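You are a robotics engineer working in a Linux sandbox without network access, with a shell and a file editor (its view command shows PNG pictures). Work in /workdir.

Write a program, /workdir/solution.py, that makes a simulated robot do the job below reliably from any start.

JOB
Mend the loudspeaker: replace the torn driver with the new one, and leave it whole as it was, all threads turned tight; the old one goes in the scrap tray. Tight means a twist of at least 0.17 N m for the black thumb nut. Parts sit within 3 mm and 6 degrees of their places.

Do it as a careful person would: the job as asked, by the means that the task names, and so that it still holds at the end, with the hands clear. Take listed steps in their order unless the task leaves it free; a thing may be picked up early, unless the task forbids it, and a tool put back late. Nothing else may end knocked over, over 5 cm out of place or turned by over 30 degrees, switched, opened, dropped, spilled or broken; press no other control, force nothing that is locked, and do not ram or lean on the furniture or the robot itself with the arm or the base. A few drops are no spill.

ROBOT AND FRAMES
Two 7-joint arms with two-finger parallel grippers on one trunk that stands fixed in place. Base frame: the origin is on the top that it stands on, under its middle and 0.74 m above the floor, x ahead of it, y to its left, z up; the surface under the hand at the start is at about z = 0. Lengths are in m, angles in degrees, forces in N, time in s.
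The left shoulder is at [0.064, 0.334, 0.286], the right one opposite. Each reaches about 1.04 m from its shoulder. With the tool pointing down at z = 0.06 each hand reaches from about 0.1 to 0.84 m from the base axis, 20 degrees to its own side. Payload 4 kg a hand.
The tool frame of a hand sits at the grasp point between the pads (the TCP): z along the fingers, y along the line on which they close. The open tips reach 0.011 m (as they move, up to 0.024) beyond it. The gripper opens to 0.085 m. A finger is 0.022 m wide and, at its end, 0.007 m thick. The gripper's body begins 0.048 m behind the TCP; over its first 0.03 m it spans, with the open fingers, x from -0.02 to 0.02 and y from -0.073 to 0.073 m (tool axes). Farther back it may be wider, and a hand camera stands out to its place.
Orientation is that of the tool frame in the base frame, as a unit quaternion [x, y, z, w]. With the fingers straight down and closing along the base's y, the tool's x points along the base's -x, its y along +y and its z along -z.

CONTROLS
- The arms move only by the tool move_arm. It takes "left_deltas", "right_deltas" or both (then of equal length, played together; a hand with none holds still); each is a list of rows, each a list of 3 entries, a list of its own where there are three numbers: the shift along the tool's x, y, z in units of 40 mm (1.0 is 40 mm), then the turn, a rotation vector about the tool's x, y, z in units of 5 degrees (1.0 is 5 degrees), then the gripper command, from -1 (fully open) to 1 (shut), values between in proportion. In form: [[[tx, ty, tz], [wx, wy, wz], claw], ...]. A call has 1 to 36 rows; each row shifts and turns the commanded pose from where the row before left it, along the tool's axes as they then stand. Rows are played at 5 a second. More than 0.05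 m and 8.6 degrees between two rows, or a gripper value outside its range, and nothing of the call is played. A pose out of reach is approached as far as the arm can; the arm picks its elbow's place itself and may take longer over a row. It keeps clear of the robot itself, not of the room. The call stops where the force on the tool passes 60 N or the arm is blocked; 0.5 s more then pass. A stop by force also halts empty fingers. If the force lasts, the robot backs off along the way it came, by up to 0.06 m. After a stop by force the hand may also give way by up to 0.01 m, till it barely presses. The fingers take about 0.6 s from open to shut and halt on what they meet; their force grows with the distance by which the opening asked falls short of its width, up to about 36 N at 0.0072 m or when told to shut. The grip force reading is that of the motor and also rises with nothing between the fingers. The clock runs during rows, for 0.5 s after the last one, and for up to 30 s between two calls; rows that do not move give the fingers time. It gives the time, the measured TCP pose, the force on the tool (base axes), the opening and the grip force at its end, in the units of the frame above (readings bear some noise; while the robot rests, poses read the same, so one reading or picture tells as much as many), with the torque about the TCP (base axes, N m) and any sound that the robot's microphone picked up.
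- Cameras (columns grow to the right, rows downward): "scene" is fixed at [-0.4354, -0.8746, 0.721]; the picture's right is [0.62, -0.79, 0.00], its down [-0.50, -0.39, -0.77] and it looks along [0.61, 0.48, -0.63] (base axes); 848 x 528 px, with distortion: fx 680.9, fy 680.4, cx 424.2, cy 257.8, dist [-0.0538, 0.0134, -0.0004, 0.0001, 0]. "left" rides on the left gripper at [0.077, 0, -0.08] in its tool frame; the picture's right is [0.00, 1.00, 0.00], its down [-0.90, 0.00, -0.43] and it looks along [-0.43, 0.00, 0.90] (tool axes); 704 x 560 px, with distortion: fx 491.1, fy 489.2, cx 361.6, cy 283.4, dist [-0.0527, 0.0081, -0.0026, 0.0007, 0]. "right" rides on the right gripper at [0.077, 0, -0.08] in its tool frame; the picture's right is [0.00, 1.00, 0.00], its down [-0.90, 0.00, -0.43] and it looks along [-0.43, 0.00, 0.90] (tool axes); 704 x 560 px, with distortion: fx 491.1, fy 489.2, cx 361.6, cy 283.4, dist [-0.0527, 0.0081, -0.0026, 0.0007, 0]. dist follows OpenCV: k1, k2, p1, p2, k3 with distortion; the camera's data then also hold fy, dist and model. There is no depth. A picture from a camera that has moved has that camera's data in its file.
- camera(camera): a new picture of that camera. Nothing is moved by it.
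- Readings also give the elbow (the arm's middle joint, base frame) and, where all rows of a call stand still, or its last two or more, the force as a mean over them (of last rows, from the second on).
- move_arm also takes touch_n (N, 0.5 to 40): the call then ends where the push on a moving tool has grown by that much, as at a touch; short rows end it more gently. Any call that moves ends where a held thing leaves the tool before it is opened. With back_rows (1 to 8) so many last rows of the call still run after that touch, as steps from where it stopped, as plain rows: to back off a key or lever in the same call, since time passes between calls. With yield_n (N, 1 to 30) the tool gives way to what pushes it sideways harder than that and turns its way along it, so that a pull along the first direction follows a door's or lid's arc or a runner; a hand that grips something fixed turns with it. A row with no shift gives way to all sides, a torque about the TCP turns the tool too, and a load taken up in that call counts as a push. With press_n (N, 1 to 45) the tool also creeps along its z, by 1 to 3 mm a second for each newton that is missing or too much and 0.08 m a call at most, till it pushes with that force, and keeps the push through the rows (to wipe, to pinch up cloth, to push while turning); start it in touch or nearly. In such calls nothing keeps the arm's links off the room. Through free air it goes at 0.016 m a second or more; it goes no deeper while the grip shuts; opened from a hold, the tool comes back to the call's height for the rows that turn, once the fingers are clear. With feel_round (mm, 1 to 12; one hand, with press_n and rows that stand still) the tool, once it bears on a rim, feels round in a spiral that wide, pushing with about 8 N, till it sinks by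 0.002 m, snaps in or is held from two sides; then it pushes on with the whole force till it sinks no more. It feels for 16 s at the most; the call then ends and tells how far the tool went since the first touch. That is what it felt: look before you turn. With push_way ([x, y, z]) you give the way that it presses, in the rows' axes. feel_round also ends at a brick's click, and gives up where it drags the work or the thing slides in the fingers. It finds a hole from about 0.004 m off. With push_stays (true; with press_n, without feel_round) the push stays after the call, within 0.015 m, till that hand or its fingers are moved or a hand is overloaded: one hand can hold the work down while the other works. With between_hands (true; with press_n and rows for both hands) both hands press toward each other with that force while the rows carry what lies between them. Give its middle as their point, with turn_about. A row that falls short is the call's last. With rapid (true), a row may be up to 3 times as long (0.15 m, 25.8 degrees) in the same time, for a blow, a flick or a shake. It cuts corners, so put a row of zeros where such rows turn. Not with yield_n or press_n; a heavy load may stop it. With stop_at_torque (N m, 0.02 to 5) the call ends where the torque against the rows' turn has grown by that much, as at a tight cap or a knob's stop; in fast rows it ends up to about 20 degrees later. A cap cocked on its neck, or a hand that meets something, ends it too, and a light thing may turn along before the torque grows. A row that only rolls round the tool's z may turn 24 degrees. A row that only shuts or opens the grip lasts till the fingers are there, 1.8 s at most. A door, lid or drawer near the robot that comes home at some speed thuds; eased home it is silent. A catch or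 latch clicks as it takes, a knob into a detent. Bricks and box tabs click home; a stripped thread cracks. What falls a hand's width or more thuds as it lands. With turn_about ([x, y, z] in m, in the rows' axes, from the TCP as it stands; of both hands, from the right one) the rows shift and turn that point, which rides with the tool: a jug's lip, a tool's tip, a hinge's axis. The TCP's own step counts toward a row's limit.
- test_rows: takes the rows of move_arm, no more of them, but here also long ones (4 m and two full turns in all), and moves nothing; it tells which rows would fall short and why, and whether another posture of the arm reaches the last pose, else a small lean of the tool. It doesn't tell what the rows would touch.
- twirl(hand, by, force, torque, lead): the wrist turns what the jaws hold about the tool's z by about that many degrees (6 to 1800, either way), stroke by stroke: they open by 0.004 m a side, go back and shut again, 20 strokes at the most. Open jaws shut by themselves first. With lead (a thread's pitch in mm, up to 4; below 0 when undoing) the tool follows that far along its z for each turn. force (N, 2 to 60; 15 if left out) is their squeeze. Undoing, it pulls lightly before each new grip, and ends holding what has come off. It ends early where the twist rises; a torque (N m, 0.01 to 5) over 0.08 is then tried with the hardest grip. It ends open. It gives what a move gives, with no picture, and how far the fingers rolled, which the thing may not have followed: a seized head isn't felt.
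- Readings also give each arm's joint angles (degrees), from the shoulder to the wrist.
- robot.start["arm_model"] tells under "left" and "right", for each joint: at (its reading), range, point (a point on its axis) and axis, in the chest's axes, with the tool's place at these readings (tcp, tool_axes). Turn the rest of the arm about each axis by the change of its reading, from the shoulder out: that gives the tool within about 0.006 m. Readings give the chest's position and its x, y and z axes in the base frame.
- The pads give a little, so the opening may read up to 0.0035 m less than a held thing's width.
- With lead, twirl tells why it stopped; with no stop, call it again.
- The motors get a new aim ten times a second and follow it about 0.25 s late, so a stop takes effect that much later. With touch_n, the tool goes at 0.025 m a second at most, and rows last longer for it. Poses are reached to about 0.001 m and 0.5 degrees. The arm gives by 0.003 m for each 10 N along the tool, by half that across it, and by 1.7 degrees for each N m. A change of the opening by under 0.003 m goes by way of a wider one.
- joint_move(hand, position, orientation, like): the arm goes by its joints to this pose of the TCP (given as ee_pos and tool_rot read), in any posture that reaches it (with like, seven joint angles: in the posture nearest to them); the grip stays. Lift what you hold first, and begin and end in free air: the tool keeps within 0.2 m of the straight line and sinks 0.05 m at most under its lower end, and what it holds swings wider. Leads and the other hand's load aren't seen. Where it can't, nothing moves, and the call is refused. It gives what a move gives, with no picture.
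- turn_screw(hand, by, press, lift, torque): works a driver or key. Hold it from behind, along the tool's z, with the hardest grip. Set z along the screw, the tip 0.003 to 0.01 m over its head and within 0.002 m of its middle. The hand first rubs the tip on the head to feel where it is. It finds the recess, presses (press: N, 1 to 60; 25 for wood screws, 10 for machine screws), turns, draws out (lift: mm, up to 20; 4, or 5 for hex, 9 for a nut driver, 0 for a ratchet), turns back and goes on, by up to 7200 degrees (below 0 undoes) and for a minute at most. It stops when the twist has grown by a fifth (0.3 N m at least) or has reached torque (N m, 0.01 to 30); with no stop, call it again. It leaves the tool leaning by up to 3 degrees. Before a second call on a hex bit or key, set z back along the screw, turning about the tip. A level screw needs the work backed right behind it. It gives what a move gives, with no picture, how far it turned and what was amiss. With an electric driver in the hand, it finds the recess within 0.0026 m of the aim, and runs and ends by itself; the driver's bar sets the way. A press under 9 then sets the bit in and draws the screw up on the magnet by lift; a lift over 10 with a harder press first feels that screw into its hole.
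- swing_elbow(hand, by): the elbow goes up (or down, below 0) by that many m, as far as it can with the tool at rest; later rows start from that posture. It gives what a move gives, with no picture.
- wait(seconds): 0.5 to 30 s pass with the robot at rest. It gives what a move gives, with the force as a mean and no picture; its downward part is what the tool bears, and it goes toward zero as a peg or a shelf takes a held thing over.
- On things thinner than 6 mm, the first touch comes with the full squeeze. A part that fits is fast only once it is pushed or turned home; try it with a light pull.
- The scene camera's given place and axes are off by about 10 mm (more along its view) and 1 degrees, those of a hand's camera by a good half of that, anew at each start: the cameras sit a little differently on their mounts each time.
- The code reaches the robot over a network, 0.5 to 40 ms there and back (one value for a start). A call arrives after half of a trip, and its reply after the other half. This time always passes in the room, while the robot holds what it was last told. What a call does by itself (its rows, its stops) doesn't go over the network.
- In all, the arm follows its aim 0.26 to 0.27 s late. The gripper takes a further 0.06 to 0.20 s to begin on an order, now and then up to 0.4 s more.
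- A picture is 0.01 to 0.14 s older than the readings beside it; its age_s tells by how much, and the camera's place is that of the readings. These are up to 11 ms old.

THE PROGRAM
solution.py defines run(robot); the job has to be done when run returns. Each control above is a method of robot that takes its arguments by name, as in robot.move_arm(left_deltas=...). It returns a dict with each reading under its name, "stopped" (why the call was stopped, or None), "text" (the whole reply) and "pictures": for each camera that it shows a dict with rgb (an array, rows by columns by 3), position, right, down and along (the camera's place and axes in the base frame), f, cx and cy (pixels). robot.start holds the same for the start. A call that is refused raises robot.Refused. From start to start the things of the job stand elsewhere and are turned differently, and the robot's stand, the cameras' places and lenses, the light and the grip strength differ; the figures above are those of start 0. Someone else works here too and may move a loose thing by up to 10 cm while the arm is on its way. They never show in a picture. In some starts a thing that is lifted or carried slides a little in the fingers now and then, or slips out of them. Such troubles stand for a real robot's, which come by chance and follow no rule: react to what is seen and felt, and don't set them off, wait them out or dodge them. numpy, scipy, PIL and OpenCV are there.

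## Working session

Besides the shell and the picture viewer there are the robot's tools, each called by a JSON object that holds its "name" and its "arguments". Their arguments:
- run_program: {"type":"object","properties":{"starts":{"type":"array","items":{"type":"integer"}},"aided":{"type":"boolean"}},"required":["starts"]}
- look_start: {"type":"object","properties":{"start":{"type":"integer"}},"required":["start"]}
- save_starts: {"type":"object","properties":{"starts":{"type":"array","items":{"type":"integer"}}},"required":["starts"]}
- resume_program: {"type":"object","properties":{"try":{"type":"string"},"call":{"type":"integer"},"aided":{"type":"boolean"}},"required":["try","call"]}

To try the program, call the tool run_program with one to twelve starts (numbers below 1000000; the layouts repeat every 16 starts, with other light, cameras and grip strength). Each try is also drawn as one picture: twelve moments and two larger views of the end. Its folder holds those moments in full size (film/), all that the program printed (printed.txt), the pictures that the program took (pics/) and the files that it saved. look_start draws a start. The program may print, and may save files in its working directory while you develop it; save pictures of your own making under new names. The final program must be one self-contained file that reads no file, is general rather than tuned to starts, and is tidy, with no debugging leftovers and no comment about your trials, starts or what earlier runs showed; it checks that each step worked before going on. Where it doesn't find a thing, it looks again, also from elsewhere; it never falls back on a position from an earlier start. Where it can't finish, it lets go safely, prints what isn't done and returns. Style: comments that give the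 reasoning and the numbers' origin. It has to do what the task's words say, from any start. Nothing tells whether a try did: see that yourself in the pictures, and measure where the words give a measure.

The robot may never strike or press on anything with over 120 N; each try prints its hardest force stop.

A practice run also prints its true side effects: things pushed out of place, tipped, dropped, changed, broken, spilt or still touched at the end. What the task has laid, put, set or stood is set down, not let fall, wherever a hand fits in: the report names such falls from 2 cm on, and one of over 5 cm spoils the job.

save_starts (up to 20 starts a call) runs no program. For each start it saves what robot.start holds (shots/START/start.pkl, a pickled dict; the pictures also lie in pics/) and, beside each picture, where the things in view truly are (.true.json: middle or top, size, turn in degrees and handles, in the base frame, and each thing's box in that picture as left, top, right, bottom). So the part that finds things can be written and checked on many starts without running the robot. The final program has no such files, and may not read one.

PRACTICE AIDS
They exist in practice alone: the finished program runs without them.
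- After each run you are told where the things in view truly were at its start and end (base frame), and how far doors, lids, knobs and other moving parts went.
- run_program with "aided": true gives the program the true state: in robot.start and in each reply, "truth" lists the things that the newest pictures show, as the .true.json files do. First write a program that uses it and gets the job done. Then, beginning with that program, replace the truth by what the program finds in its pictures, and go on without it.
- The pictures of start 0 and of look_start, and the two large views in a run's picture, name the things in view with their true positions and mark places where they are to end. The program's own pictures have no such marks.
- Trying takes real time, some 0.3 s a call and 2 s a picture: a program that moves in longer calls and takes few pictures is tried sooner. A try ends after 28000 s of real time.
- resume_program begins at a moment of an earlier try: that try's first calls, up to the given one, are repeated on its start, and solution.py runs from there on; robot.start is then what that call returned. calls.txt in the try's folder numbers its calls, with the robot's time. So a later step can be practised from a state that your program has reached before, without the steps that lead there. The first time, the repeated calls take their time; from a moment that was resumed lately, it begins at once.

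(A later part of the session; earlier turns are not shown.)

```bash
                self.drive(idle, self.route(idle, idle.pose, stands[cost.argmin()]))
        persist(step_aside)

    def travel(self, arm, goal, onward=()):
        way = self.route(arm, arm.pose, goal)
        self.make_room(arm, [*way, *onward])
        self.drive(arm, way, onward)
        self.busy = arm

    def rise(self, arm, z):
        """Go straight up to height z, or as far as the arm reaches."""
        if arm.pose[2] < z:
            arm.move(arm.within_reach(raised(arm.pose, z - arm.pose[2])[None])[0], step=0.02)


E
cat > dev/src/f_scout.py <<'E'
# ---------------------------------------------------------------- finding things

def camera_poses(target, yaws, tilts, distances, sides=0):
    """Tool poses that show target at some distances, and some focal lengths to the side. It is
    held a little above the picture's middle, clear of the fingers."""
    yaw, tilt, distance, side = np.stack(np.meshgrid(yaws, tilts, distances, sides), -1).reshape(-1, 4).T
    sight = np.c_[side, np.full(len(side), -0.06), np.ones(len(side))] * distance[:, None]
    return poses_with(CAMERA + sight @ CAMERA_AXES.T, target, yaw, tilt), np.c_[distance, side]


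class Scout(Pilot):
    """Finds the things of the job in the cameras' pictures, and finds them again."""

    def hide_arms(self, picture, pieces):
        """The links' shapes are rough, so what has a colour within them is not hidden."""
        picture.hidden |= picture.cover(pieces) & ~(picture.wood | picture.red | picture.yellow)

    def look(self, arm):
        picture = Picture(self.robot.camera(camera=arm.side)["pictures"][arm.side], arm.mount)
        self.hide_arms(picture, arm.covers()[:1] + self.other(arm).covers())
        picture.hidden |= picture.cover([piece @ arm.axes.T + arm.place for piece in hand_pieces(arm.width)[:4]])
        return picture

    def hints(self, thing):
        """Where the scene camera, which is good to a few cm, sees something like it."""
        picture = Picture(self.robot.camera(camera="scene")["pictures"]["scene"])
        self.hide_arms(picture, [piece for arm in self.arms for piece in arm.covers()])
        tone = table_tone([picture], PROBES)
        if tone is None:
            return []
        table, middle = picture.table(tone), np.array([0.15, 0])
        if thing is self.bench.new:
            return [spot for spot in seeds(picture, picture.yellow, 0.032, 0.036, middle, 0.85, 0.3)
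                    if picture.sample(table, circle(0.06, 0, spot), 0.5).mean() > 0.3][:3]
        outline, colour, period = (BOX, picture.wood, 90) if thing is BOX else (TRAY, picture.red, 180)
        return [pose[:2] for _, pose in find_boxes(picture, outline, colour, table, middle, 0.85, period)[:3]]

    def view(self, target, distances, lowest=0.0):
        """Take a hand's camera to where it sees target well; returns the arm and its picture."""
        poses, _ = camera_poses(target, np.arange(-180, 180, 15), (-15, 0, 12, 25, 35), distances)
        poses = poses[poses[:, 2] >= lowest]
        against = 5 * self.bench.screens(placed(CAMERA[None], poses)[:, 0], target) - poses[:, 4] / 25
        holding = [arm for arm in self.arms if arm.hold]

        def go():
            options = []
            for arm in holding or self.arms:
                own = arm.unwound(poses)
                # A change of arms takes time; the first to work is the one that is nearer.
                change = 4 * (arm is not self.busy) if self.busy else 20 * length(target[:2] - arm.column)
                cost = self.cost(arm, own, arm.width) + arm.effort(own) + against + change
                options.append((cost.min(), arm, own[cost.argmin()]))
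            cost, arm, pose = min(options, key=lambda option: option[0])
            if np.isinf(cost):
                raise NoWay("no camera gets there")
            self.travel(arm, pose)
            return arm, self.look(arm)
        return persist(go)

    def roam(self, spots):
        """Pictures from high above some spots, each with its bare table, which goes on the map."""
        for spot in spots:
            target = np.r_[spot[:2], 0]
            if from_stands(target) < 0.02:
                continue
            try:
                arm, picture = self.view(target, (0.44, 0.48, 0.54), HIGH)
            except NoWay:
                continue
            if arm.tone is None:
                probes = [circle(radius, 0, spot[:2]) for radius in (0.1, 0.14, 0.18)]
                arm.tone = table_tone([picture], np.concatenate([PROBES, *probes]))
            if arm.tone is not None:
                table = picture.table(arm.tone)
                self.bench.carve(picture, table)
                yield picture, table

    def search(self, thing, last):
        """Pictures of ever more places where a thing may be: where it was, where the scene
        camera hints at it, and all round the cabinet (or the robot, if that isn't known)."""
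        def spots():
            if last is not None:
                yield last
            if thing in (BOX, TRAY, self.bench.new):
                yield from self.hints(thing)
            if last is not None:
                yield from circle(0.15, 0, last[:2], 4)
            if self.bench.cabinet is None:
                for arm in self.arms:
                    yield from arm.column + 0.22 * heading(arm.outward(arm.pose) + np.array([0, 55, -55, -110, 110]))
            else:
                for radius, count in ((0.2, 6), (0.38, 10)):
                    yield from circle(radius, 0, self.bench.cabinet[:2], count)
        return self.roam(spots())

    def see_cabinet(self, picture):
        pose, shares = fit(picture, [BOX], standing(0), self.bench.cabinet, (0.01, 0.01, 5))
        if shares[0] > 0.55:
            self.bench.set_cabinet(pose)
        return shares[0] > 0.55

    def see_tray(self, picture):
        pose, shares = fit(picture, [TRAY], standing(0), self.bench.tray, (0.01, 0.01, 5))
        if shares[0] > 0.55:
            self.bench.tray = pose
        return shares[0] > 0.55

    def see_part(self, picture, part):
        seen = fit_part(picture, part.kind, part.foot, part.yaw)
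        if seen is not None:
            part.foot, part.yaw = seen
        return seen is not None

    def see_hold(self, arm, picture):
        """Measure how the part sits in the fingers, and keep it out of the rest of the picture."""
        hold = arm.hold
        if not arm.grips(hold.part.kind) or not fit_hold(picture, hold, arm.axes, arm.place):
            raise Dropped(f"{hold.part.name} is not in the fingers as it should be")
        axes, foot = arm.axes @ hold.axes(), arm.place + arm.axes @ hold.foot
        pieces = hold.part.kind.outlines[0].pieces + [MAGNET] * (hold.part.kind is DRIVER)
        picture.hidden |= picture.cover([piece @ axes.T + foot for piece in pieces])

    def find_cabinet(self):
        bench = self.bench
        for picture, table in self.search(BOX, bench.cabinet):
            for _, guess in find_boxes(picture, BOX, picture.wood, table, picture.place, 0.5, 90):
                pose, shares = fit(picture, [BOX], standing(0), guess, (0.01, 0.01, 8))
                # The box looks the same from four sides; only one has no wood where the studs are.
                feet = np.concatenate([circle(0.001, CABINET_TOP + 0.002, stud, 6) for stud in STUDS])
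                wood = [picture.sample(picture.wood, feet @ spin(pose[2] + turn).T + np.r_[pose[:2], 0], 0.5).mean()
                        for turn in (0, 90, 180, 270)]
                if shares[0] > 0.55 and np.diff(np.sort(wood))[0] > 0.2:
                    bench.set_cabinet(pose + (0, 0, 90 * np.argmin(wood)))
                    bench.refresh()
                    return
        raise Trouble("the cabinet is not to be seen")

    def spot_tray(self, picture, table):
        for _, guess in find_boxes(picture, TRAY, picture.red, table, picture.place, 0.5, 180):
            pose, shares = fit(picture, [TRAY], standing(0), guess, (0.01, 0.01, 8))
            if shares[0] > 0.55:
                self.bench.tray = pose
                return True
        return False

    def find_tray(self):
        if not any(self.spot_tray(*seen) for seen in self.search(TRAY, self.bench.tray)):
            raise Trouble("the scrap tray is not to be seen")
        self.bench.refresh()

    def likely(self, picture, table, part, near, reach):
        """Spots with something like the part on them and table round them, the nearest first."""
        bench, kind = self.bench, part.kind
        others = [other for other in bench.loose() if other is not part]

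        def allowed(points):
            free = from_edges(points, bench.cabinet, CABINET_HALF) > 0
            for other in others:
                free &= length(points[:, :2] - other.foot[:2]) > other.kind.radius
            if part is bench.new:
                return free
            return free & bench.bare[cell_of(points)] & (from_edges(points, bench.tray, TRAY_HALF) > 0)

        image, z, size = {bench.new: (picture.yellow, 0.032, 0.036), bench.ring: (picture.red, 0.01, 0.06)}.get(
            part, (~table, 0.7 * kind.height, kind.width * 1.3))
        spots = [spot for spot in seeds(picture, image, z, size, near, reach, 0.35, allowed)
                 if picture.sample(table, circle(kind.radius + 0.025, 0, spot), 0.5).mean() > 0.3]
        return sorted(spots, key=lambda spot: length(spot - near[:2]))

    def find_part(self, part, near):
        """Find a loose part that isn't where it was thought to be, and look at it closely."""
        part.foot, tried = None, []
        for picture, table in self.search(part, near):
            for spot in self.likely(picture, table, part, picture.place if near is None else near, 0.4)[:4]:
                if any(length(spot - other) < 0.02 for other in tried):
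                    continue
                tried.append(spot)
                try:
                    arm, close = self.view(np.r_[spot, 0.02], (0.2, 0.24, 0.28))
                except NoWay:
                    continue
                table = close.table(arm.tone) if arm.tone is not None else close.smooth
                for guess in [*self.likely(close, table, part, spot, 0.025)[:1], spot]:
                    seen = fit_part(close, part.kind, np.r_[guess, 0], part.yaw)
                    if seen is not None:
                        part.foot, part.yaw = seen
                        self.bench.refresh()
                        return
        raise Trouble(f"{part.name} is not to be seen")

    def calibrate(self, arm):
        """Find the camera's true seat, which is some 6 mm and 0.6 degrees from the given one:
        look at the grille's holes from very different places, and make the views agree."""
        grille = self.bench.grille
        poses, sights = camera_poses(grille.foot + UP * GRILLE.height, np.arange(-180, 180, 15),
                                     (-12, 0, 15, 30), (0.14, 0.22), (-0.25, 0, 0.25))
        poses = arm.unwound(poses)
        cost = self.cost(arm, poses, arm.width)
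        good = cost < cost.min() + 3
        poses, traits = poses[good], np.c_[poses[:, 3:] / (70, 30), sights / (0.06, 0.5)][good]
        chosen = [cost[good].argmin()] if good.any() else []
        while 0 < len(chosen) < 8:
            chosen.append(length(traits[:, None] - traits[chosen]).min(1).argmax())
        views = []
        for pose in sorted(poses[chosen], key=lambda pose: pose[3] * np.sign(poses[:, 3].mean() - arm.pose[3])):
            try:
                self.travel(arm, pose)
            except OutOfReach:
                continue
            picture = self.look(arm)
            match = match_dots(picture, spin(grille.yaw), grille.foot, 0.02)
            if match is not None:
                views.append((picture, *match[2:]))
        if len(views) < 5:
            raise Trouble(f"the {arm.side} camera has too few views of the grille")
        leeway = np.r_[np.full(3, 0.006), np.full(3, 0.01), 0.02, 0.02, 10]
        guess = np.r_[np.zeros(6), grille.foot[:2], grille.yaw]

        def errors(scaled):
            values, misses = guess + scaled * leeway, [scaled]
            axes, foot = standing(grille.foot[2])(values[6:])
            for picture, points, pixels in views:
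                picture.remount(values[:6])
                misses.append((picture.pixel(points @ axes.T + foot) - pixels).ravel())
            return np.concatenate(misses)

        best = least_squares(errors, np.zeros(9), loss="soft_l1", f_scale=0.5)
        if best.fun.std() > 1:    # px; a third of that is usual
            raise Trouble("the grille moved while it was looked at")
        arm.mount = (best.x * leeway)[:6]

    def survey(self):
        """Find cabinet, tray and new driver, and the bare table between them."""
        bench = self.bench
        self.find_cabinet()
        if not self.busy.mount.any():
            self.calibrate(self.busy)
        driver = []
        for picture, table in self.roam([bench.cabinet, *circle(0.2, 0, bench.cabinet[:2], 6)]):
            self.see_cabinet(picture)
            if bench.tray is None:
                self.spot_tray(picture, table)
            driver += self.likely(picture, table, bench.new, bench.cabinet, 0.5)
            bench.refresh()
        if bench.tray is None:
            self.find_tray()
        self.find_part(bench.new, driver[0] if driver else None)


E
cat > dev/src/g_job.py <<'E'
# ---------------------------------------------------------------- the job

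ON_TABLE, IN_TRAY, IN_PLACE = "on the table", "in the scrap tray", "in its place"
YAWS = np.arange(0, 360, 5)
TILTS = (0, 6, -6, 12, -12, 18, -18, 24, -24, 30, -30, 36, -36)
# Where a part won't go in, it is tried twice where it is seen to belong, then 1 and 2 mm off.
NUDGES = np.r_[np.zeros((2, 3)), circle(0.001, 0, count=4), circle(0.002, 0, count=6)]


def hover(poses, foot):
    """The poses from which a part is looked at: 35 mm up, and over the cabinet high enough
    for the part to pass the nuts, whose tops are at 0.125 at the most."""
    return raised(poses, 0.035 if foot[2] < 0.04 else max(0.13 - foot[2], 0.035))


class Job(Scout):

    # ---- planning

    def grips_at(self, arm, hold, feet, yaws):
        """The hand's poses with a part's foot at feet, and what speaks against each."""
        poses = arm.unwound(hold.poses(feet, yaws))
        cost = self.cost(arm, poses, hold.part.kind.width + SPARE, but=hold.part)
        return poses, cost + 0.3 * arm.strain(hover(poses, np.atleast_2d(feet)[0]))

    def goals(self, part, where):
        """Places for a part's foot, and what speaks against each."""
        if where is ON_TABLE:
            return self.bench.spots(part.kind)
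        foot = np.r_[self.bench.tray[:2], TRAY_FLOOR] if where is IN_TRAY else self.bench.in_cabinet(part.socket)
        return foot[None], np.zeros(1)

    def best_placing(self, arm, hold, goals, yaws):
        """The cost, the pose and the foot of the best way to set a part down."""
        if not len(goals[0]):
            return np.inf, None, None
        feet, yaw = np.repeat(goals[0], len(yaws), 0), np.tile(yaws, len(goals[0]))
        poses, cost = self.grips_at(arm, hold, feet, yaw)
        cost += np.repeat(goals[1], len(yaws))
        return cost.min(), poses[cost.argmin()], feet[cost.argmin()]

    def plan_pick(self, part, where, choices):
        """The best arm and grip to take a part somewhere, of choices (arm, tilt). Returns the
        arm, the hold, the pose that takes it, and the pose and the foot that set it down."""
        goals, best, least = self.goals(part, where), None, np.inf
        for arm, tilt in choices:
            hold = Hold.planned(part, tilt)
            takes, cost = self.grips_at(arm, hold, part.foot, YAWS)
            cost += 1.5 * (arm is not self.busy) + 0.3 * arm.effort(takes)
            if cost.min() >= least:
                continue
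            if part.kind is GRILLE and where is IN_PLACE:    # it goes back the way round it was
                puts, more = self.grips_at(arm, hold, goals[0][0], YAWS + self.bench.cabinet[2] - part.yaw)
                cost += more
                put, foot = puts[cost.argmin()], goals[0][0]
            else:
                more, put, foot = self.best_placing(arm, hold, goals, YAWS[::4] if where is ON_TABLE else YAWS)
                cost += more
            if cost.min() < least:
                best, least = (arm, hold, takes[cost.argmin()], put, foot), cost.min()
        if best is None:
            raise NoWay(f"no grip brings {part.name} {where}")
        return best

    def plan_turning(self, nut, choices):
        """The arm, the hold and the yaws for strokes that are long and easy, of 192 degrees at
        the most: in longer ones the arm swings its elbow far out to help the wrist."""
        seat, best, least = self.bench.in_cabinet(nut.socket), None, np.inf
        for arm, tilt in choices:
            hold = Hold.planned(nut, tilt)
            yaws = bearing(seat[:2] - arm.column) + np.arange(-20, 21) * ROW_TURN
            cost = self.grips_at(arm, hold, seat, yaws)[1] + abs(tilt) / 4 + 0.5 * (arm is not self.busy)
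            for rows in range(6, 25):
                worst = np.lib.stride_tricks.sliding_window_view(cost, rows + 1).max(1) + 80 / rows
                if worst.min() < least:
                    best, least = (arm, hold, yaws[worst.argmin():][:rows + 1]), worst.min()
        if best is None:
            raise NoWay(f"no hand can turn {nut.name}")
        return best

    def turning_choices(self):
        return [(arm, tilt) for tilt in (0, 5, -5, 10, -10) for arm in self.arms]

    def ready(self, arm):
        """An arm's camera is measured before the arm first works. Then the plan is made anew."""
        if not arm.mount.any():
            self.calibrate(arm)
            raise OutOfReach("the arm has been elsewhere meanwhile")

    # ---- taking and setting down

    def close_in(self, arm, hold, yaw):
        """From above a part, look at it and bring the open fingers round it."""
        part, kind = hold.part, hold.part.kind
        arm.grip(kind.width + SPARE)
        picture = self.look(arm)
        if part.mounted and not self.see_cabinet(picture):
            self.find_cabinet()
            raise OutOfReach("the cabinet was moved")
        # A nut on its stud is best placed by the cabinet, whose long edges fit to 0.1 mm.
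        if not (part.mounted and kind is NUT) and not self.see_part(picture, part):
            if part.mounted:
                raise Trouble(f"{part.name} is not to be seen in the cabinet")
            self.find_part(part, part.foot)
            raise OutOfReach(f"{part.name} was moved")
        pose = arm.unwound(hold.poses(part.foot, yaw))[0]
        arm.move(raised(pose, arm.pose[2] - pose[2]))
        arm.home_in(raised(pose, kind.height - kind.grip + 0.006))
        if arm.creep(pose[2]):
            raise Trouble(f"the fingers met something beside {part.name}")

    def shut(self, arm, part):
        arm.grip(0)
        if not arm.grips(part.kind):
            raise Trouble(f"the fingers shut to {arm.width:.3f} on {part.name}")

    def take_up(self, arm, hold):
        """Lift the gripped part; False if it holds fast, and then the hand is where it was."""
        part, pose = hold.part, arm.pose
        foot = (part.foot - arm.place) @ arm.axes * (1, 0, 1)    # the fingers centre it
        turn = part.yaw - arm.measured()[3]
        # The cabinet tips at a pull of 4 N on a stud, so begin very gently.
        if part.mounted and (arm.creep(pose[2] + 0.004, 0.0006, 2.5)
                             or arm.creep(pose[2] + part.kind.entry - part.kind.seat + 0.004)):
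            arm.move(pose, step=0.002)
            return False
        above = hover(pose, part.foot)
        arm.hold, part.foot, part.mounted = Hold(part, foot, hold.tilt, turn), None, False
        self.bench.refresh()
        arm.move(above, step=0.01)
        self.see_hold(arm, self.look(arm))
        return True

    def pick(self, part, where, choices):
        def go():
            arm, hold, take, put, foot = self.plan_pick(part, where, choices)
            self.ready(arm)
            above = hover(take, part.foot)
            self.travel(arm, above, [take, *self.route(arm, above, hover(put, foot)), put])
            self.close_in(arm, hold, take[3])
            return arm, hold
        arm, hold = persist(go)
        self.shut(arm, part)
        if not self.take_up(arm, hold):
            raise Trouble(f"{part.name} is stuck")
        return arm

    def aim(self, arm, where, foot, yaw):
        """Look at the held part and at its goal; returns the foot and the yaw for it now."""
        bench, hold, picture = self.bench, arm.hold, self.look(arm)
        self.see_hold(arm, picture)
        if where is ON_TABLE:
            patch = np.concatenate([circle(share * hold.part.kind.radius, 0, foot[:2]) for share in (0.4, 0.8, 1.2)])
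            odd = picture.red | picture.wood | picture.yellow | (picture.darkness(151) > 0.45)
            if picture.sample(odd, patch).mean() > 0.1:
                bench.shunned.append(foot)
                raise OutOfReach("something is on that spot")
            return foot, yaw
        if not (self.see_tray if where is IN_TRAY else self.see_cabinet)(picture):
            (self.find_tray if where is IN_TRAY else self.find_cabinet)()
            raise OutOfReach("the goal was moved")
        if hold.part.kind is GRILLE:
            yaw = bench.cabinet[2] - hold.turn
        return self.goals(hold.part, where)[0][0], yaw

    def lower(self, arm, where, yaws=YAWS):
        """Carry the held part to its goal and lower it till it rests there."""
        hold, kind = arm.hold, arm.hold.part.kind
        clear = 0.004 + (kind.entry - kind.seat if where is IN_PLACE else 0.004)

        def go():
            tried = YAWS[::4] if where is ON_TABLE else yaws
            if kind is GRILLE and where is IN_PLACE:
                tried = [self.bench.cabinet[2] - hold.turn]
            cost, pose, foot = self.best_placing(arm, hold, self.goals(hold.part, where), tried)
            if np.isinf(cost):
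                raise NoWay(f"{hold.part.name} cannot be set down {where} in this grip")
            self.travel(arm, hover(pose, foot), [pose])
            foot, yaw = self.aim(arm, where, foot, pose[3])
            for nudge in NUDGES:
                arm.move(raised(arm.unwound(hold.poses(foot, yaw))[0], clear), step=0.015)
                if where is IN_PLACE:
                    foot, yaw = self.aim(arm, where, foot, yaw)
                pose = arm.unwound(hold.poses(foot + nudge, yaw))[0]
                arm.home_in(raised(pose, clear))
                touched = arm.creep(pose[2] - 0.006)
                # A part that catches on the way in stays at least 4 mm too high.
                if touched and arm.place[2] - pose[2] < 0.0023:
                    return foot
                arm.move(raised(pose, clear), step=0.003)
                if where is not IN_PLACE:
                    self.bench.shunned.append(foot)
                    arm.move(hover(pose, foot), step=0.015)
                    raise OutOfReach("something is under the part")
            raise Trouble(f"{hold.part.name} will not go in")
        return persist(go)

    def let_go(self, arm, foot, mounted):
        part, turn = arm.hold.part, arm.hold.turn
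        part.foot, part.yaw, part.mounted = foot, arm.measured()[3] + turn, mounted
        arm.hold = None
        self.bench.refresh()

    def put(self, arm, where):
        """Set the held part down, let go, and see that it is there."""
        part = arm.hold.part
        foot = self.lower(arm, where)
        self.let_go(arm, foot, where is IN_PLACE)
        arm.grip(part.kind.width + SPARE)
        arm.move(hover(arm.pose, foot), step=0.01)
        picture = self.look(arm)
        if part.mounted and self.see_cabinet(picture):
            foot = part.foot
        if not self.see_part(picture, part) or length(part.foot - foot) > (0.002 if part.mounted else 0.01):
            raise Trouble(f"{part.name} is not seen {where}")

    def holder(self, part):
        return next((arm for arm in self.arms if arm.hold and arm.hold.part is part), None)

    def bring(self, part, where):
        """Take a part somewhere, by way of the table if no one grip will do for both ends."""
        choices = [(arm, tilt) for tilt in TILTS for arm in self.arms]
        for _ in range(3):
            try:
                return self.put(self.holder(part) or self.pick(part, where, choices), where)
            except NoWay:
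                if part.foot is not None:
                    self.bench.shunned.append(part.foot)
                self.put(self.holder(part) or self.pick(part, ON_TABLE, choices), ON_TABLE)
        raise NoWay(f"no grip brings {part.name} {where}")

    # ---- the nuts

    def stroke(self, arm, hold, yaws, turn=ROW_TURN, torque=None):
        """Turn a gripped nut through some yaws; True if that much torque ended the stroke."""
        nut, before = hold.part, arm.measured()[3]
        poses = hold.poses(nut.foot, yaws)
        poses[:, 2] = arm.pose[2] + PITCH * (poses[:, 3] - arm.pose[3]) / 360
        stopped = arm.play(arm.steps(poses, 0.04, turn), **({"stop_at_torque": torque} if torque else {}))
        nut.undone += arm.measured()[3] - before
        return stopped

    def regrip(self, arm, hold, yaws):
        """Let go of a nut, turn the hand back through some yaws, and grip the nut again."""
        arm.grip(NUT.width + 0.008)
        arm.move(*hold.poses(hold.part.foot, yaws))
        self.shut(arm, hold.part)

    def grip_nut(self, nut, end):
        """Grip a nut on its stud, with the hand at that end (0 or -1) of its stroke."""
        def go():
            arm, hold, yaws = self.plan_turning(nut, self.turning_choices())
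            self.ready(arm)
            poses = hold.poses(nut.foot, yaws)[::-1 if end else 1]
            self.travel(arm, hover(poses[0], nut.foot), [*poses, hover(poses[-1], nut.foot)])
            self.close_in(arm, hold, yaws[end])
            return arm, hold, yaws
        arm, hold, yaws = persist(go)
        self.shut(arm, nut)
        return arm, hold, yaws

    def unscrew(self, nut):
        """Seen from above, a nut comes off as the yaw grows. Past its thread it only spins."""
        if nut.mounted:
            arm, hold, yaws = self.grip_nut(nut, 0)
            while True:
                self.stroke(arm, hold, yaws[1:])
                if nut.undone > NUT_TURNS * 360 + 120 and self.take_up(arm, hold):
                    break
                if nut.undone > (NUT_TURNS + 4) * 360:
                    raise Trouble(f"{nut.name} does not come off")
                self.regrip(arm, hold, yaws[-2::-1])
        if self.holder(nut):
            self.put(self.holder(nut), ON_TABLE)

    def screw_on(self, nut):
        if nut.mounted:
            arm, hold, yaws = self.grip_nut(nut, -1)
        else:
            arm = self.holder(nut)
            arm, hold, yaws = self.plan_turning(nut, [(arm, arm.hold.tilt)] if arm else self.turning_choices())
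            if not arm.hold:
                self.pick(nut, IN_PLACE, [(arm, hold.tilt)])
            held = arm.hold
            self.let_go(arm, self.lower(arm, IN_PLACE, yaws[-1:]), True)
            nut.undone = NUT_TURNS * 360
            # The first stroke is made before the fingers let go, so that the thread has it.
            self.stroke(arm, held, yaws[-2::-1], torque=0.1)
            self.regrip(arm, hold, yaws[yaws > arm.pose[3]])
        while not self.stroke(arm, hold, yaws[-2::-1], torque=0.1):
            if nut.undone < -3 * 360:
                raise Trouble(f"{nut.name} turns and turns")
            self.regrip(arm, hold, yaws[1:])
        if nut.undone > 360:
            raise Trouble(f"{nut.name} jams {nut.undone:.0f} degrees before its seat")
        self.tighten(arm, hold, yaws)
        arm.grip(NUT.width + SPARE)
        arm.move(hover(arm.pose, nut.foot), step=0.01)

    def tighten(self, arm, hold, yaws):
        """0.17 N m is asked for. The wrist's reading scatters by 0.025, so go slowly to 0.27,
        from a fresh grip. Weak fingers may slip before that; then 0.22 has to do."""
        for torque in (0.27, 0.27, 0.22):
            self.regrip(arm, hold, np.r_[yaws[yaws > arm.pose[3]], yaws[-1]])
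            if self.stroke(arm, hold, yaws[-7:-6], 1.5, torque):
                return
        raise Trouble(f"{hold.part.name} does not get tight")

    # ---- all in order

    def recover(self):
        """After a mishap, free the fingers, draw back, and find again what was lost."""
        for arm in self.arms:
            arm.refused.clear()
            lost = arm.hold.part if arm.hold and not arm.grips(arm.hold.part.kind) else None
            if lost:
                arm.hold = None
            if not arm.hold and arm.opening == 0:
                arm.grip(min(arm.width + SPARE, FULL_OPENING))
            self.rise(arm, 0.2)
            if lost:
                self.find_part(lost, arm.place)

    def mend(self):
        bench = self.bench
        steps = [("find the things", self.survey),
                 *((f"take off {nut.name}", partial(self.unscrew, nut)) for nut in bench.nuts),
                 *((f"put {part.name} {where}", partial(self.bring, part, where)) for part, where in (
                     (bench.grille, ON_TABLE), (bench.ring, ON_TABLE), (bench.torn, IN_TRAY),
                     (bench.new, IN_PLACE), (bench.ring, IN_PLACE), (bench.grille, IN_PLACE))),
                 *((f"screw on {nut.name}", partial(self.screw_on, nut)) for nut in bench.nuts)]
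        for number, (name, step) in enumerate(steps):
            if not self.attempt(name, step):
                print("Not done:", "; ".join(name for name, _ in steps[number:]))
                break
        else:
            print("The loudspeaker is mended.")
        self.attempt("take the hands away", self.stand_back)

    def attempt(self, name, step):
        for count in range(4):
            try:
                if count:
                    self.recover()
                step()
                return True
            except (Trouble, self.robot.Refused) as trouble:
                print(f"Trying to {name}: {trouble}")
        return False

    def stand_back(self):
        for arm in self.arms:
            if arm.hold:
                self.put(arm, ON_TABLE)
            self.rise(arm, 0.26)


def run(robot):
    Job(robot).mend()
E
python3 - <<'E'
def sub(f,a,b):
    s=open(f).read(); assert s.count(a)==1,(f,a,s.count(a)); open(f,'w').write(s.replace(a,b))
A,B,C,D=[f'/workdir/dev/src/{n}.py' for n in ('a_head','b_vision','c_arm','d_bench')]
sub(A,'import cached_property','import cached_property, partial')
sub(A,'@dataclass\nclass Outline','@dataclass(eq=False)\nclass Outline')
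sub(D,'''    def carve(self, picture, tone):
        table = picture.table(tone)
''','''    def carve(self, picture, table):
''')
sub(C,'''        return poses_with(self.foot, foot, yaw, self.tilt)
''','''        return poses_with(self.foot, foot, yaw, self.tilt)

    def points(self):
        kind = self.part.kind
        return drum(kind.radius, 0, kind.height)[::4] @ self.axes().T + self.foot


def fit_hold(picture, hold, tool, place):
    """Correct a hold by a picture of the fingers; False if the part isn't seen in them."""
    kind = hold.part.kind
    middle = UP * kind.grip    # if it turns in the fingers, it does so about this point

    def pose(values):
        axes = tool @ down(0, values[3]).T @ spin(values[4])
        return axes, place + tool @ values[:3] - axes @ middle

    guess = np.r_[hold.foot + hold.axes() @ middle, hold.tilt, hold.turn]
    loose = np.array([0.003, 0.0005, 0.003, 3, 3 if kind is GRILLE else 1e-6])
    best, share = None, 0
    if kind is GRILLE:
        match = match_dots(picture, *pose(guess), 0.015)
        if match is not None:
            best, share = fit_dots(picture, pose, guess, loose, *match[2:]), 1
    else:
        # One picture tells depth poorly, so height and tilt are taken as they were gripped for
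        # as long as that fits. Only then are they let loose, from several places.
        tries = [(guess, loose * (1, 1, 0.01, 0.01, 1))] + [
            (guess + (x, 0, z, 0, 0), loose) for z in (0, 0.004, -0.004, 0.008) for x in (0, 0.004, -0.004)]
        for start, leeway in tries:
            values, shares = fit(picture, kind.outlines, pose, start, leeway, 10)
            if shares.mean() > share + 0.05:
                best, share = values, shares.mean()
            if share > 0.8:
                break
    if share < 0.55:
        return False
    hold.tilt, hold.turn = best[3:]
    hold.foot = best[:3] - hold.axes() @ middle
    return True
''')
E
cat > dev/stub.py <<'E'
# planner test with a perfect stub robot, things from the truth
exec(open('/workdir/dev/lib.py').read())
import sys
class Stub:
    class Refused(Exception): pass
    def __init__(s,i):
        s.start=load(f'/workdir/shots/{i}/start.pkl'); s.st=dict(s.start); s.t=0; s.job=None
    def test_rows(s,**k): 
        assert len(list(k.values())[0])<=36
        return {'text':'every row is in reach'}
    def swing_elbow(s,hand,by): s.st[hand+'_joint angles'][2]=0; return s.st
    def move_arm(s,touch_n=None,stop_at_torque=None,**k):
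        (key,rows),=k.items(); side=key[:-7]; p=np.array(s.st[side+'_ee_pos']); R=Rotation.from_quat(s.st[side+'_tool_rot']); s.st['stopped']=None
        arm=[a for a in s.job.arms if a.side==side][0]; assert 1<=len(rows)<=36; s.t+=0.5+0.2*len(rows)
        for sh,tu,c in rows:
            assert length(np.array(sh))*0.04<=0.05 and length(np.array(tu))*5<=8.6,(sh,tu)
            p=p+R.apply(np.array(sh)*0.04); R=R*Rotation.from_rotvec(np.array(tu)*5,degrees=True)
        if touch_n and arm.hold and rows[-1][0][2]>0: p[2]+=0.006; s.st['stopped']='asked line'
        if stop_at_torque and (stop_at_torque>0.2 or s.part.undone<150): s.st['stopped']='asked'
        y=bearing(R.as_matrix()[:,1])+90
        s.st[side+'_ee_pos']=p; s.st[side+'_tool_rot']=R.as_quat(); s.st[side+'_gripper_width']=(1-c)/2*0.085 if c<1 else s.part.kind.width
        q=list(s.st[side+'_joint angles']); q[6]=arm.hand*wrap(y-bearing(p[:2]-arm.column)); s.st[side+'_joint angles']=q
        return s.st
def f(p): return '(%.3f %.3f %.3f y%.0f t%.0f)'%tuple(p)
class J(Job):
    def look(s,arm): return None
    def see_cabinet(s,p): return True
    def see_tray(s,p): return True
    def see_part(s,p,q): return True
    def see_hold(s,a,p): pass
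    def calibrate(s,arm): arm.mount+=1e-6
    def aim(s,arm,where,foot,yaw): return foot,yaw
    def shut(s,arm,part): s.robot.part=part; super().shut(arm,part)
    def plan_pick(s,part,where,ch):
        t=time.time(); r=super().plan_pick(part,where,ch); arm,h,take,put,foot=r
        if arm.mount.any(): print('   pick',part.name,where,arm.side,f(take),f(put),'%.1f %.1f'%(s.grips_at(arm,h,part.foot,take[3])[1][0],s.grips_at(arm,h,foot,put[3])[1][0]),'%.1fs'%(time.time()-t))
        return r
    def plan_turning(s,nut,ch):
        arm,h,y=r=super().plan_turning(nut,ch)
        if arm.mount.any() and nut.mounted: print('   turn',nut.name,arm.side,'tilt',h.tilt,'%.0f..%.0f'%(y[0],y[-1]),'%.1f'%s.grips_at(arm,h,nut.foot,y)[1].max())
        return r
    def let_go(s,arm,foot,m):
        if not m and arm.hold.part.kind is NUT: print('        parked',foot[:2])
        super().let_go(arm,foot,m)
    def drive(s,arm,way,onward=()):
        if V>1 or (V and sys._getframe(1).f_code.co_name=='step_aside'): print('        ',sys._getframe(1).f_code.co_name,arm.side,f(way[-1]),'top %.2f'%max(w[2] for w in way))
        super().drive(arm,way,onward)
    def survey(s):
        b=s.bench; T=s.T; c=T['loudspeaker cabinet']
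        b.set_cabinet(np.r_[np.array(c['centre'][:2])+spin(c['yaw'])[:2,:2]@[0,0.0067],c['yaw']])
        t=T.get('scrap tray',dict(centre=[0.13,0.17],yaw=40)); b.tray=np.r_[t['centre'][:2],t['yaw']]; b.new.foot=np.r_[T['new driver']['centre'][:2],0]
        l=T.get('loudspeaker leaflet',dict(centre=[-0.2,-0.15],yaw=90)); lp=np.r_[l['centre'][:2],l['yaw']]
        n=heading(s.normal); d=CELLS[...,:2]@n; back=lp[:2]@n+0.12
        ok=(d<back)&(d>back-0.6)&(length(CELLS[...,:2]-b.cabinet[:2])<0.45)&(from_edges(CELLS,lp,np.array([0.21,0.1]))>0)&~b.footprints(0.01)
        b.empty[:]=ok; b.refresh()
        s.busy=min(s.arms,key=lambda a:length(a.column-b.cabinet[:2])); s.busy.mount+=1e-6
V=int(sys.argv[1])
for i in map(int,sys.argv[2:]):
    r=Stub(i); j=J(r); r.job=j; j.T=truths(i); j.normal={0:0,5:180,11:180}.get(i,45); print('layout',i); t=time.time(); j.mend(); print('  sim %.0f cpu %.0f'%(r.t,time.time()-t))
E
python3 dev/stub.py 2 14
```

```text
layout 14
   turn nut 1 left tilt 0 -167..25 0.8
         step_aside right (0.126 -0.704 0.330 y-80 t0) top 0.38
         travel left (0.251 -0.216 0.170 y-167 t0) top 0.33
         travel left (0.260 -0.100 0.076 y-60 t0) top 0.20
        parked [ 0.26 -0.1 ]
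   turn nut 2 left tilt 0 -100..68 1.6
         step_aside right (0.126 -0.704 0.330 y-80 t0) top 0.33
         travel left (0.213 -0.282 0.170 y-100 t0) top 0.20
         step_aside right (0.126 -0.704 0.330 y-80 t0) top 0.33
         travel left (0.160 -0.120 0.076 y-80 t0) top 0.20
        parked [ 0.16 -0.12]
   turn nut 3 left tilt 0 -165..27 0.8
         travel left (0.289 -0.282 0.170 y-165 t0) top 0.20
         step_aside right (0.126 -0.704 0.330 y-80 t0) top 0.33
         travel left (0.100 -0.180 0.076 y-20 t0) top 0.33
        parked [ 0.1  -0.18]
   pick the grille on the table left (0.253 -0.261 0.111 y-30 t-6) (0.181 0.019 0.026 y-40 t-6) 1.2 0.3 0.7s
         step_aside right (0.126 -0.704 0.330 y-80 t0) top 0.33
         travel left (0.253 -0.261 0.156 y-30 t-6) top 0.20
         travel left (0.181 0.019 0.061 y-40 t-6) top 0.20
   pick the spacer ring on the table left (0.251 -0.260 0.118 y-55 t0) (0.000 -0.160 0.026 y0 t0) 1.0 0.5 0.8s
   pick the spacer ring on the table left (0.251 -0.260 0.118 y-55 t0) (-0.000 -0.160 0.026 y-220 t0) 1.0 0.6 0.8s
         step_aside right (0.126 -0.704 0.330 y-80 t0) top 0.33
         travel left (0.251 -0.260 0.156 y-55 t0) top 0.20
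         step_aside right (0.126 -0.704 0.330 y-80 t0) top 0.33
         travel left (-0.000 -0.160 0.061 y-220 t0) top 0.33
   pick the torn driver in the scrap tray left (0.251 -0.252 0.109 y-90 t24) (0.390 -0.411 0.054 y-90 t24) 2.2 1.1 0.3s
         step_aside right (0.126 -0.704 0.330 y-80 t0) top 0.33
         travel left (0.251 -0.252 0.180 y-90 t24) top 0.33
         travel left (0.390 -0.411 0.089 y-90 t24) top 0.20
   pick the new driver in its place right (0.313 -0.562 0.051 y35 t-18) (0.256 -0.263 0.110 y-30 t-18) 0.5 1.9 0.3s
         step_aside left (0.190 -0.027 0.330 y-70 t0) top 0.33
         travel right (0.313 -0.562 0.086 y35 t-18) top 0.33
         travel right (0.256 -0.263 0.181 y-30 t-18) top 0.20
   pick the spacer ring in its place left (-0.000 -0.158 0.026 y-85 t6) (0.250 -0.259 0.118 y-55 t6) 0.6 1.0 0.4s
         step_aside right (0.126 -0.704 0.330 y-80 t0) top 0.33
         travel left (-0.000 -0.158 0.061 y-85 t6) top 0.33
         step_aside right (0.126 -0.704 0.330 y-80 t0) top 0.33
         travel left (0.250 -0.259 0.156 y-55 t6) top 0.33
   pick the grille in its place left (0.181 0.019 0.026 y-40 t-6) (0.253 -0.261 0.111 y-30 t-6) 0.3 1.2 0.4s
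         travel left (0.181 0.019 0.061 y-40 t-6) top 0.20
         travel left (0.253 -0.261 0.156 y-30 t-6) top 0.20
   pick nut 1 in its place left (0.260 -0.100 0.040 y-30 t0) (0.251 -0.216 0.135 y-90 t0) 0.0 0.4 0.0s
         travel left (0.260 -0.100 0.075 y-30 t0) top 0.20
         travel left (0.251 -0.216 0.170 y25 t0) top 0.20
   pick nut 2 in its place left (0.160 -0.120 0.040 y-25 t0) (0.213 -0.282 0.135 y30 t0) 0.0 0.9 0.0s
         step_aside right (0.126 -0.704 0.330 y-80 t0) top 0.33
         travel left (0.160 -0.120 0.075 y-25 t0) top 0.20
         step_aside right (0.126 -0.704 0.330 y-80 t0) top 0.33
         travel left (0.213 -0.282 0.170 y68 t0) top 0.20
   pick nut 3 in its place left (0.100 -0.180 0.040 y-15 t0) (0.289 -0.282 0.135 y-30 t0) 0.3 0.4 0.0s
         step_aside right (0.126 -0.704 0.330 y-80 t0) top 0.33
         travel left (0.100 -0.180 0.075 y-15 t0) top 0.33
         step_aside right (0.126 -0.704 0.330 y-80 t0) top 0.33
         travel left (0.289 -0.282 0.170 y27 t0) top 0.33
The loudspeaker is mended.
  sim 1350 cpu 11
```

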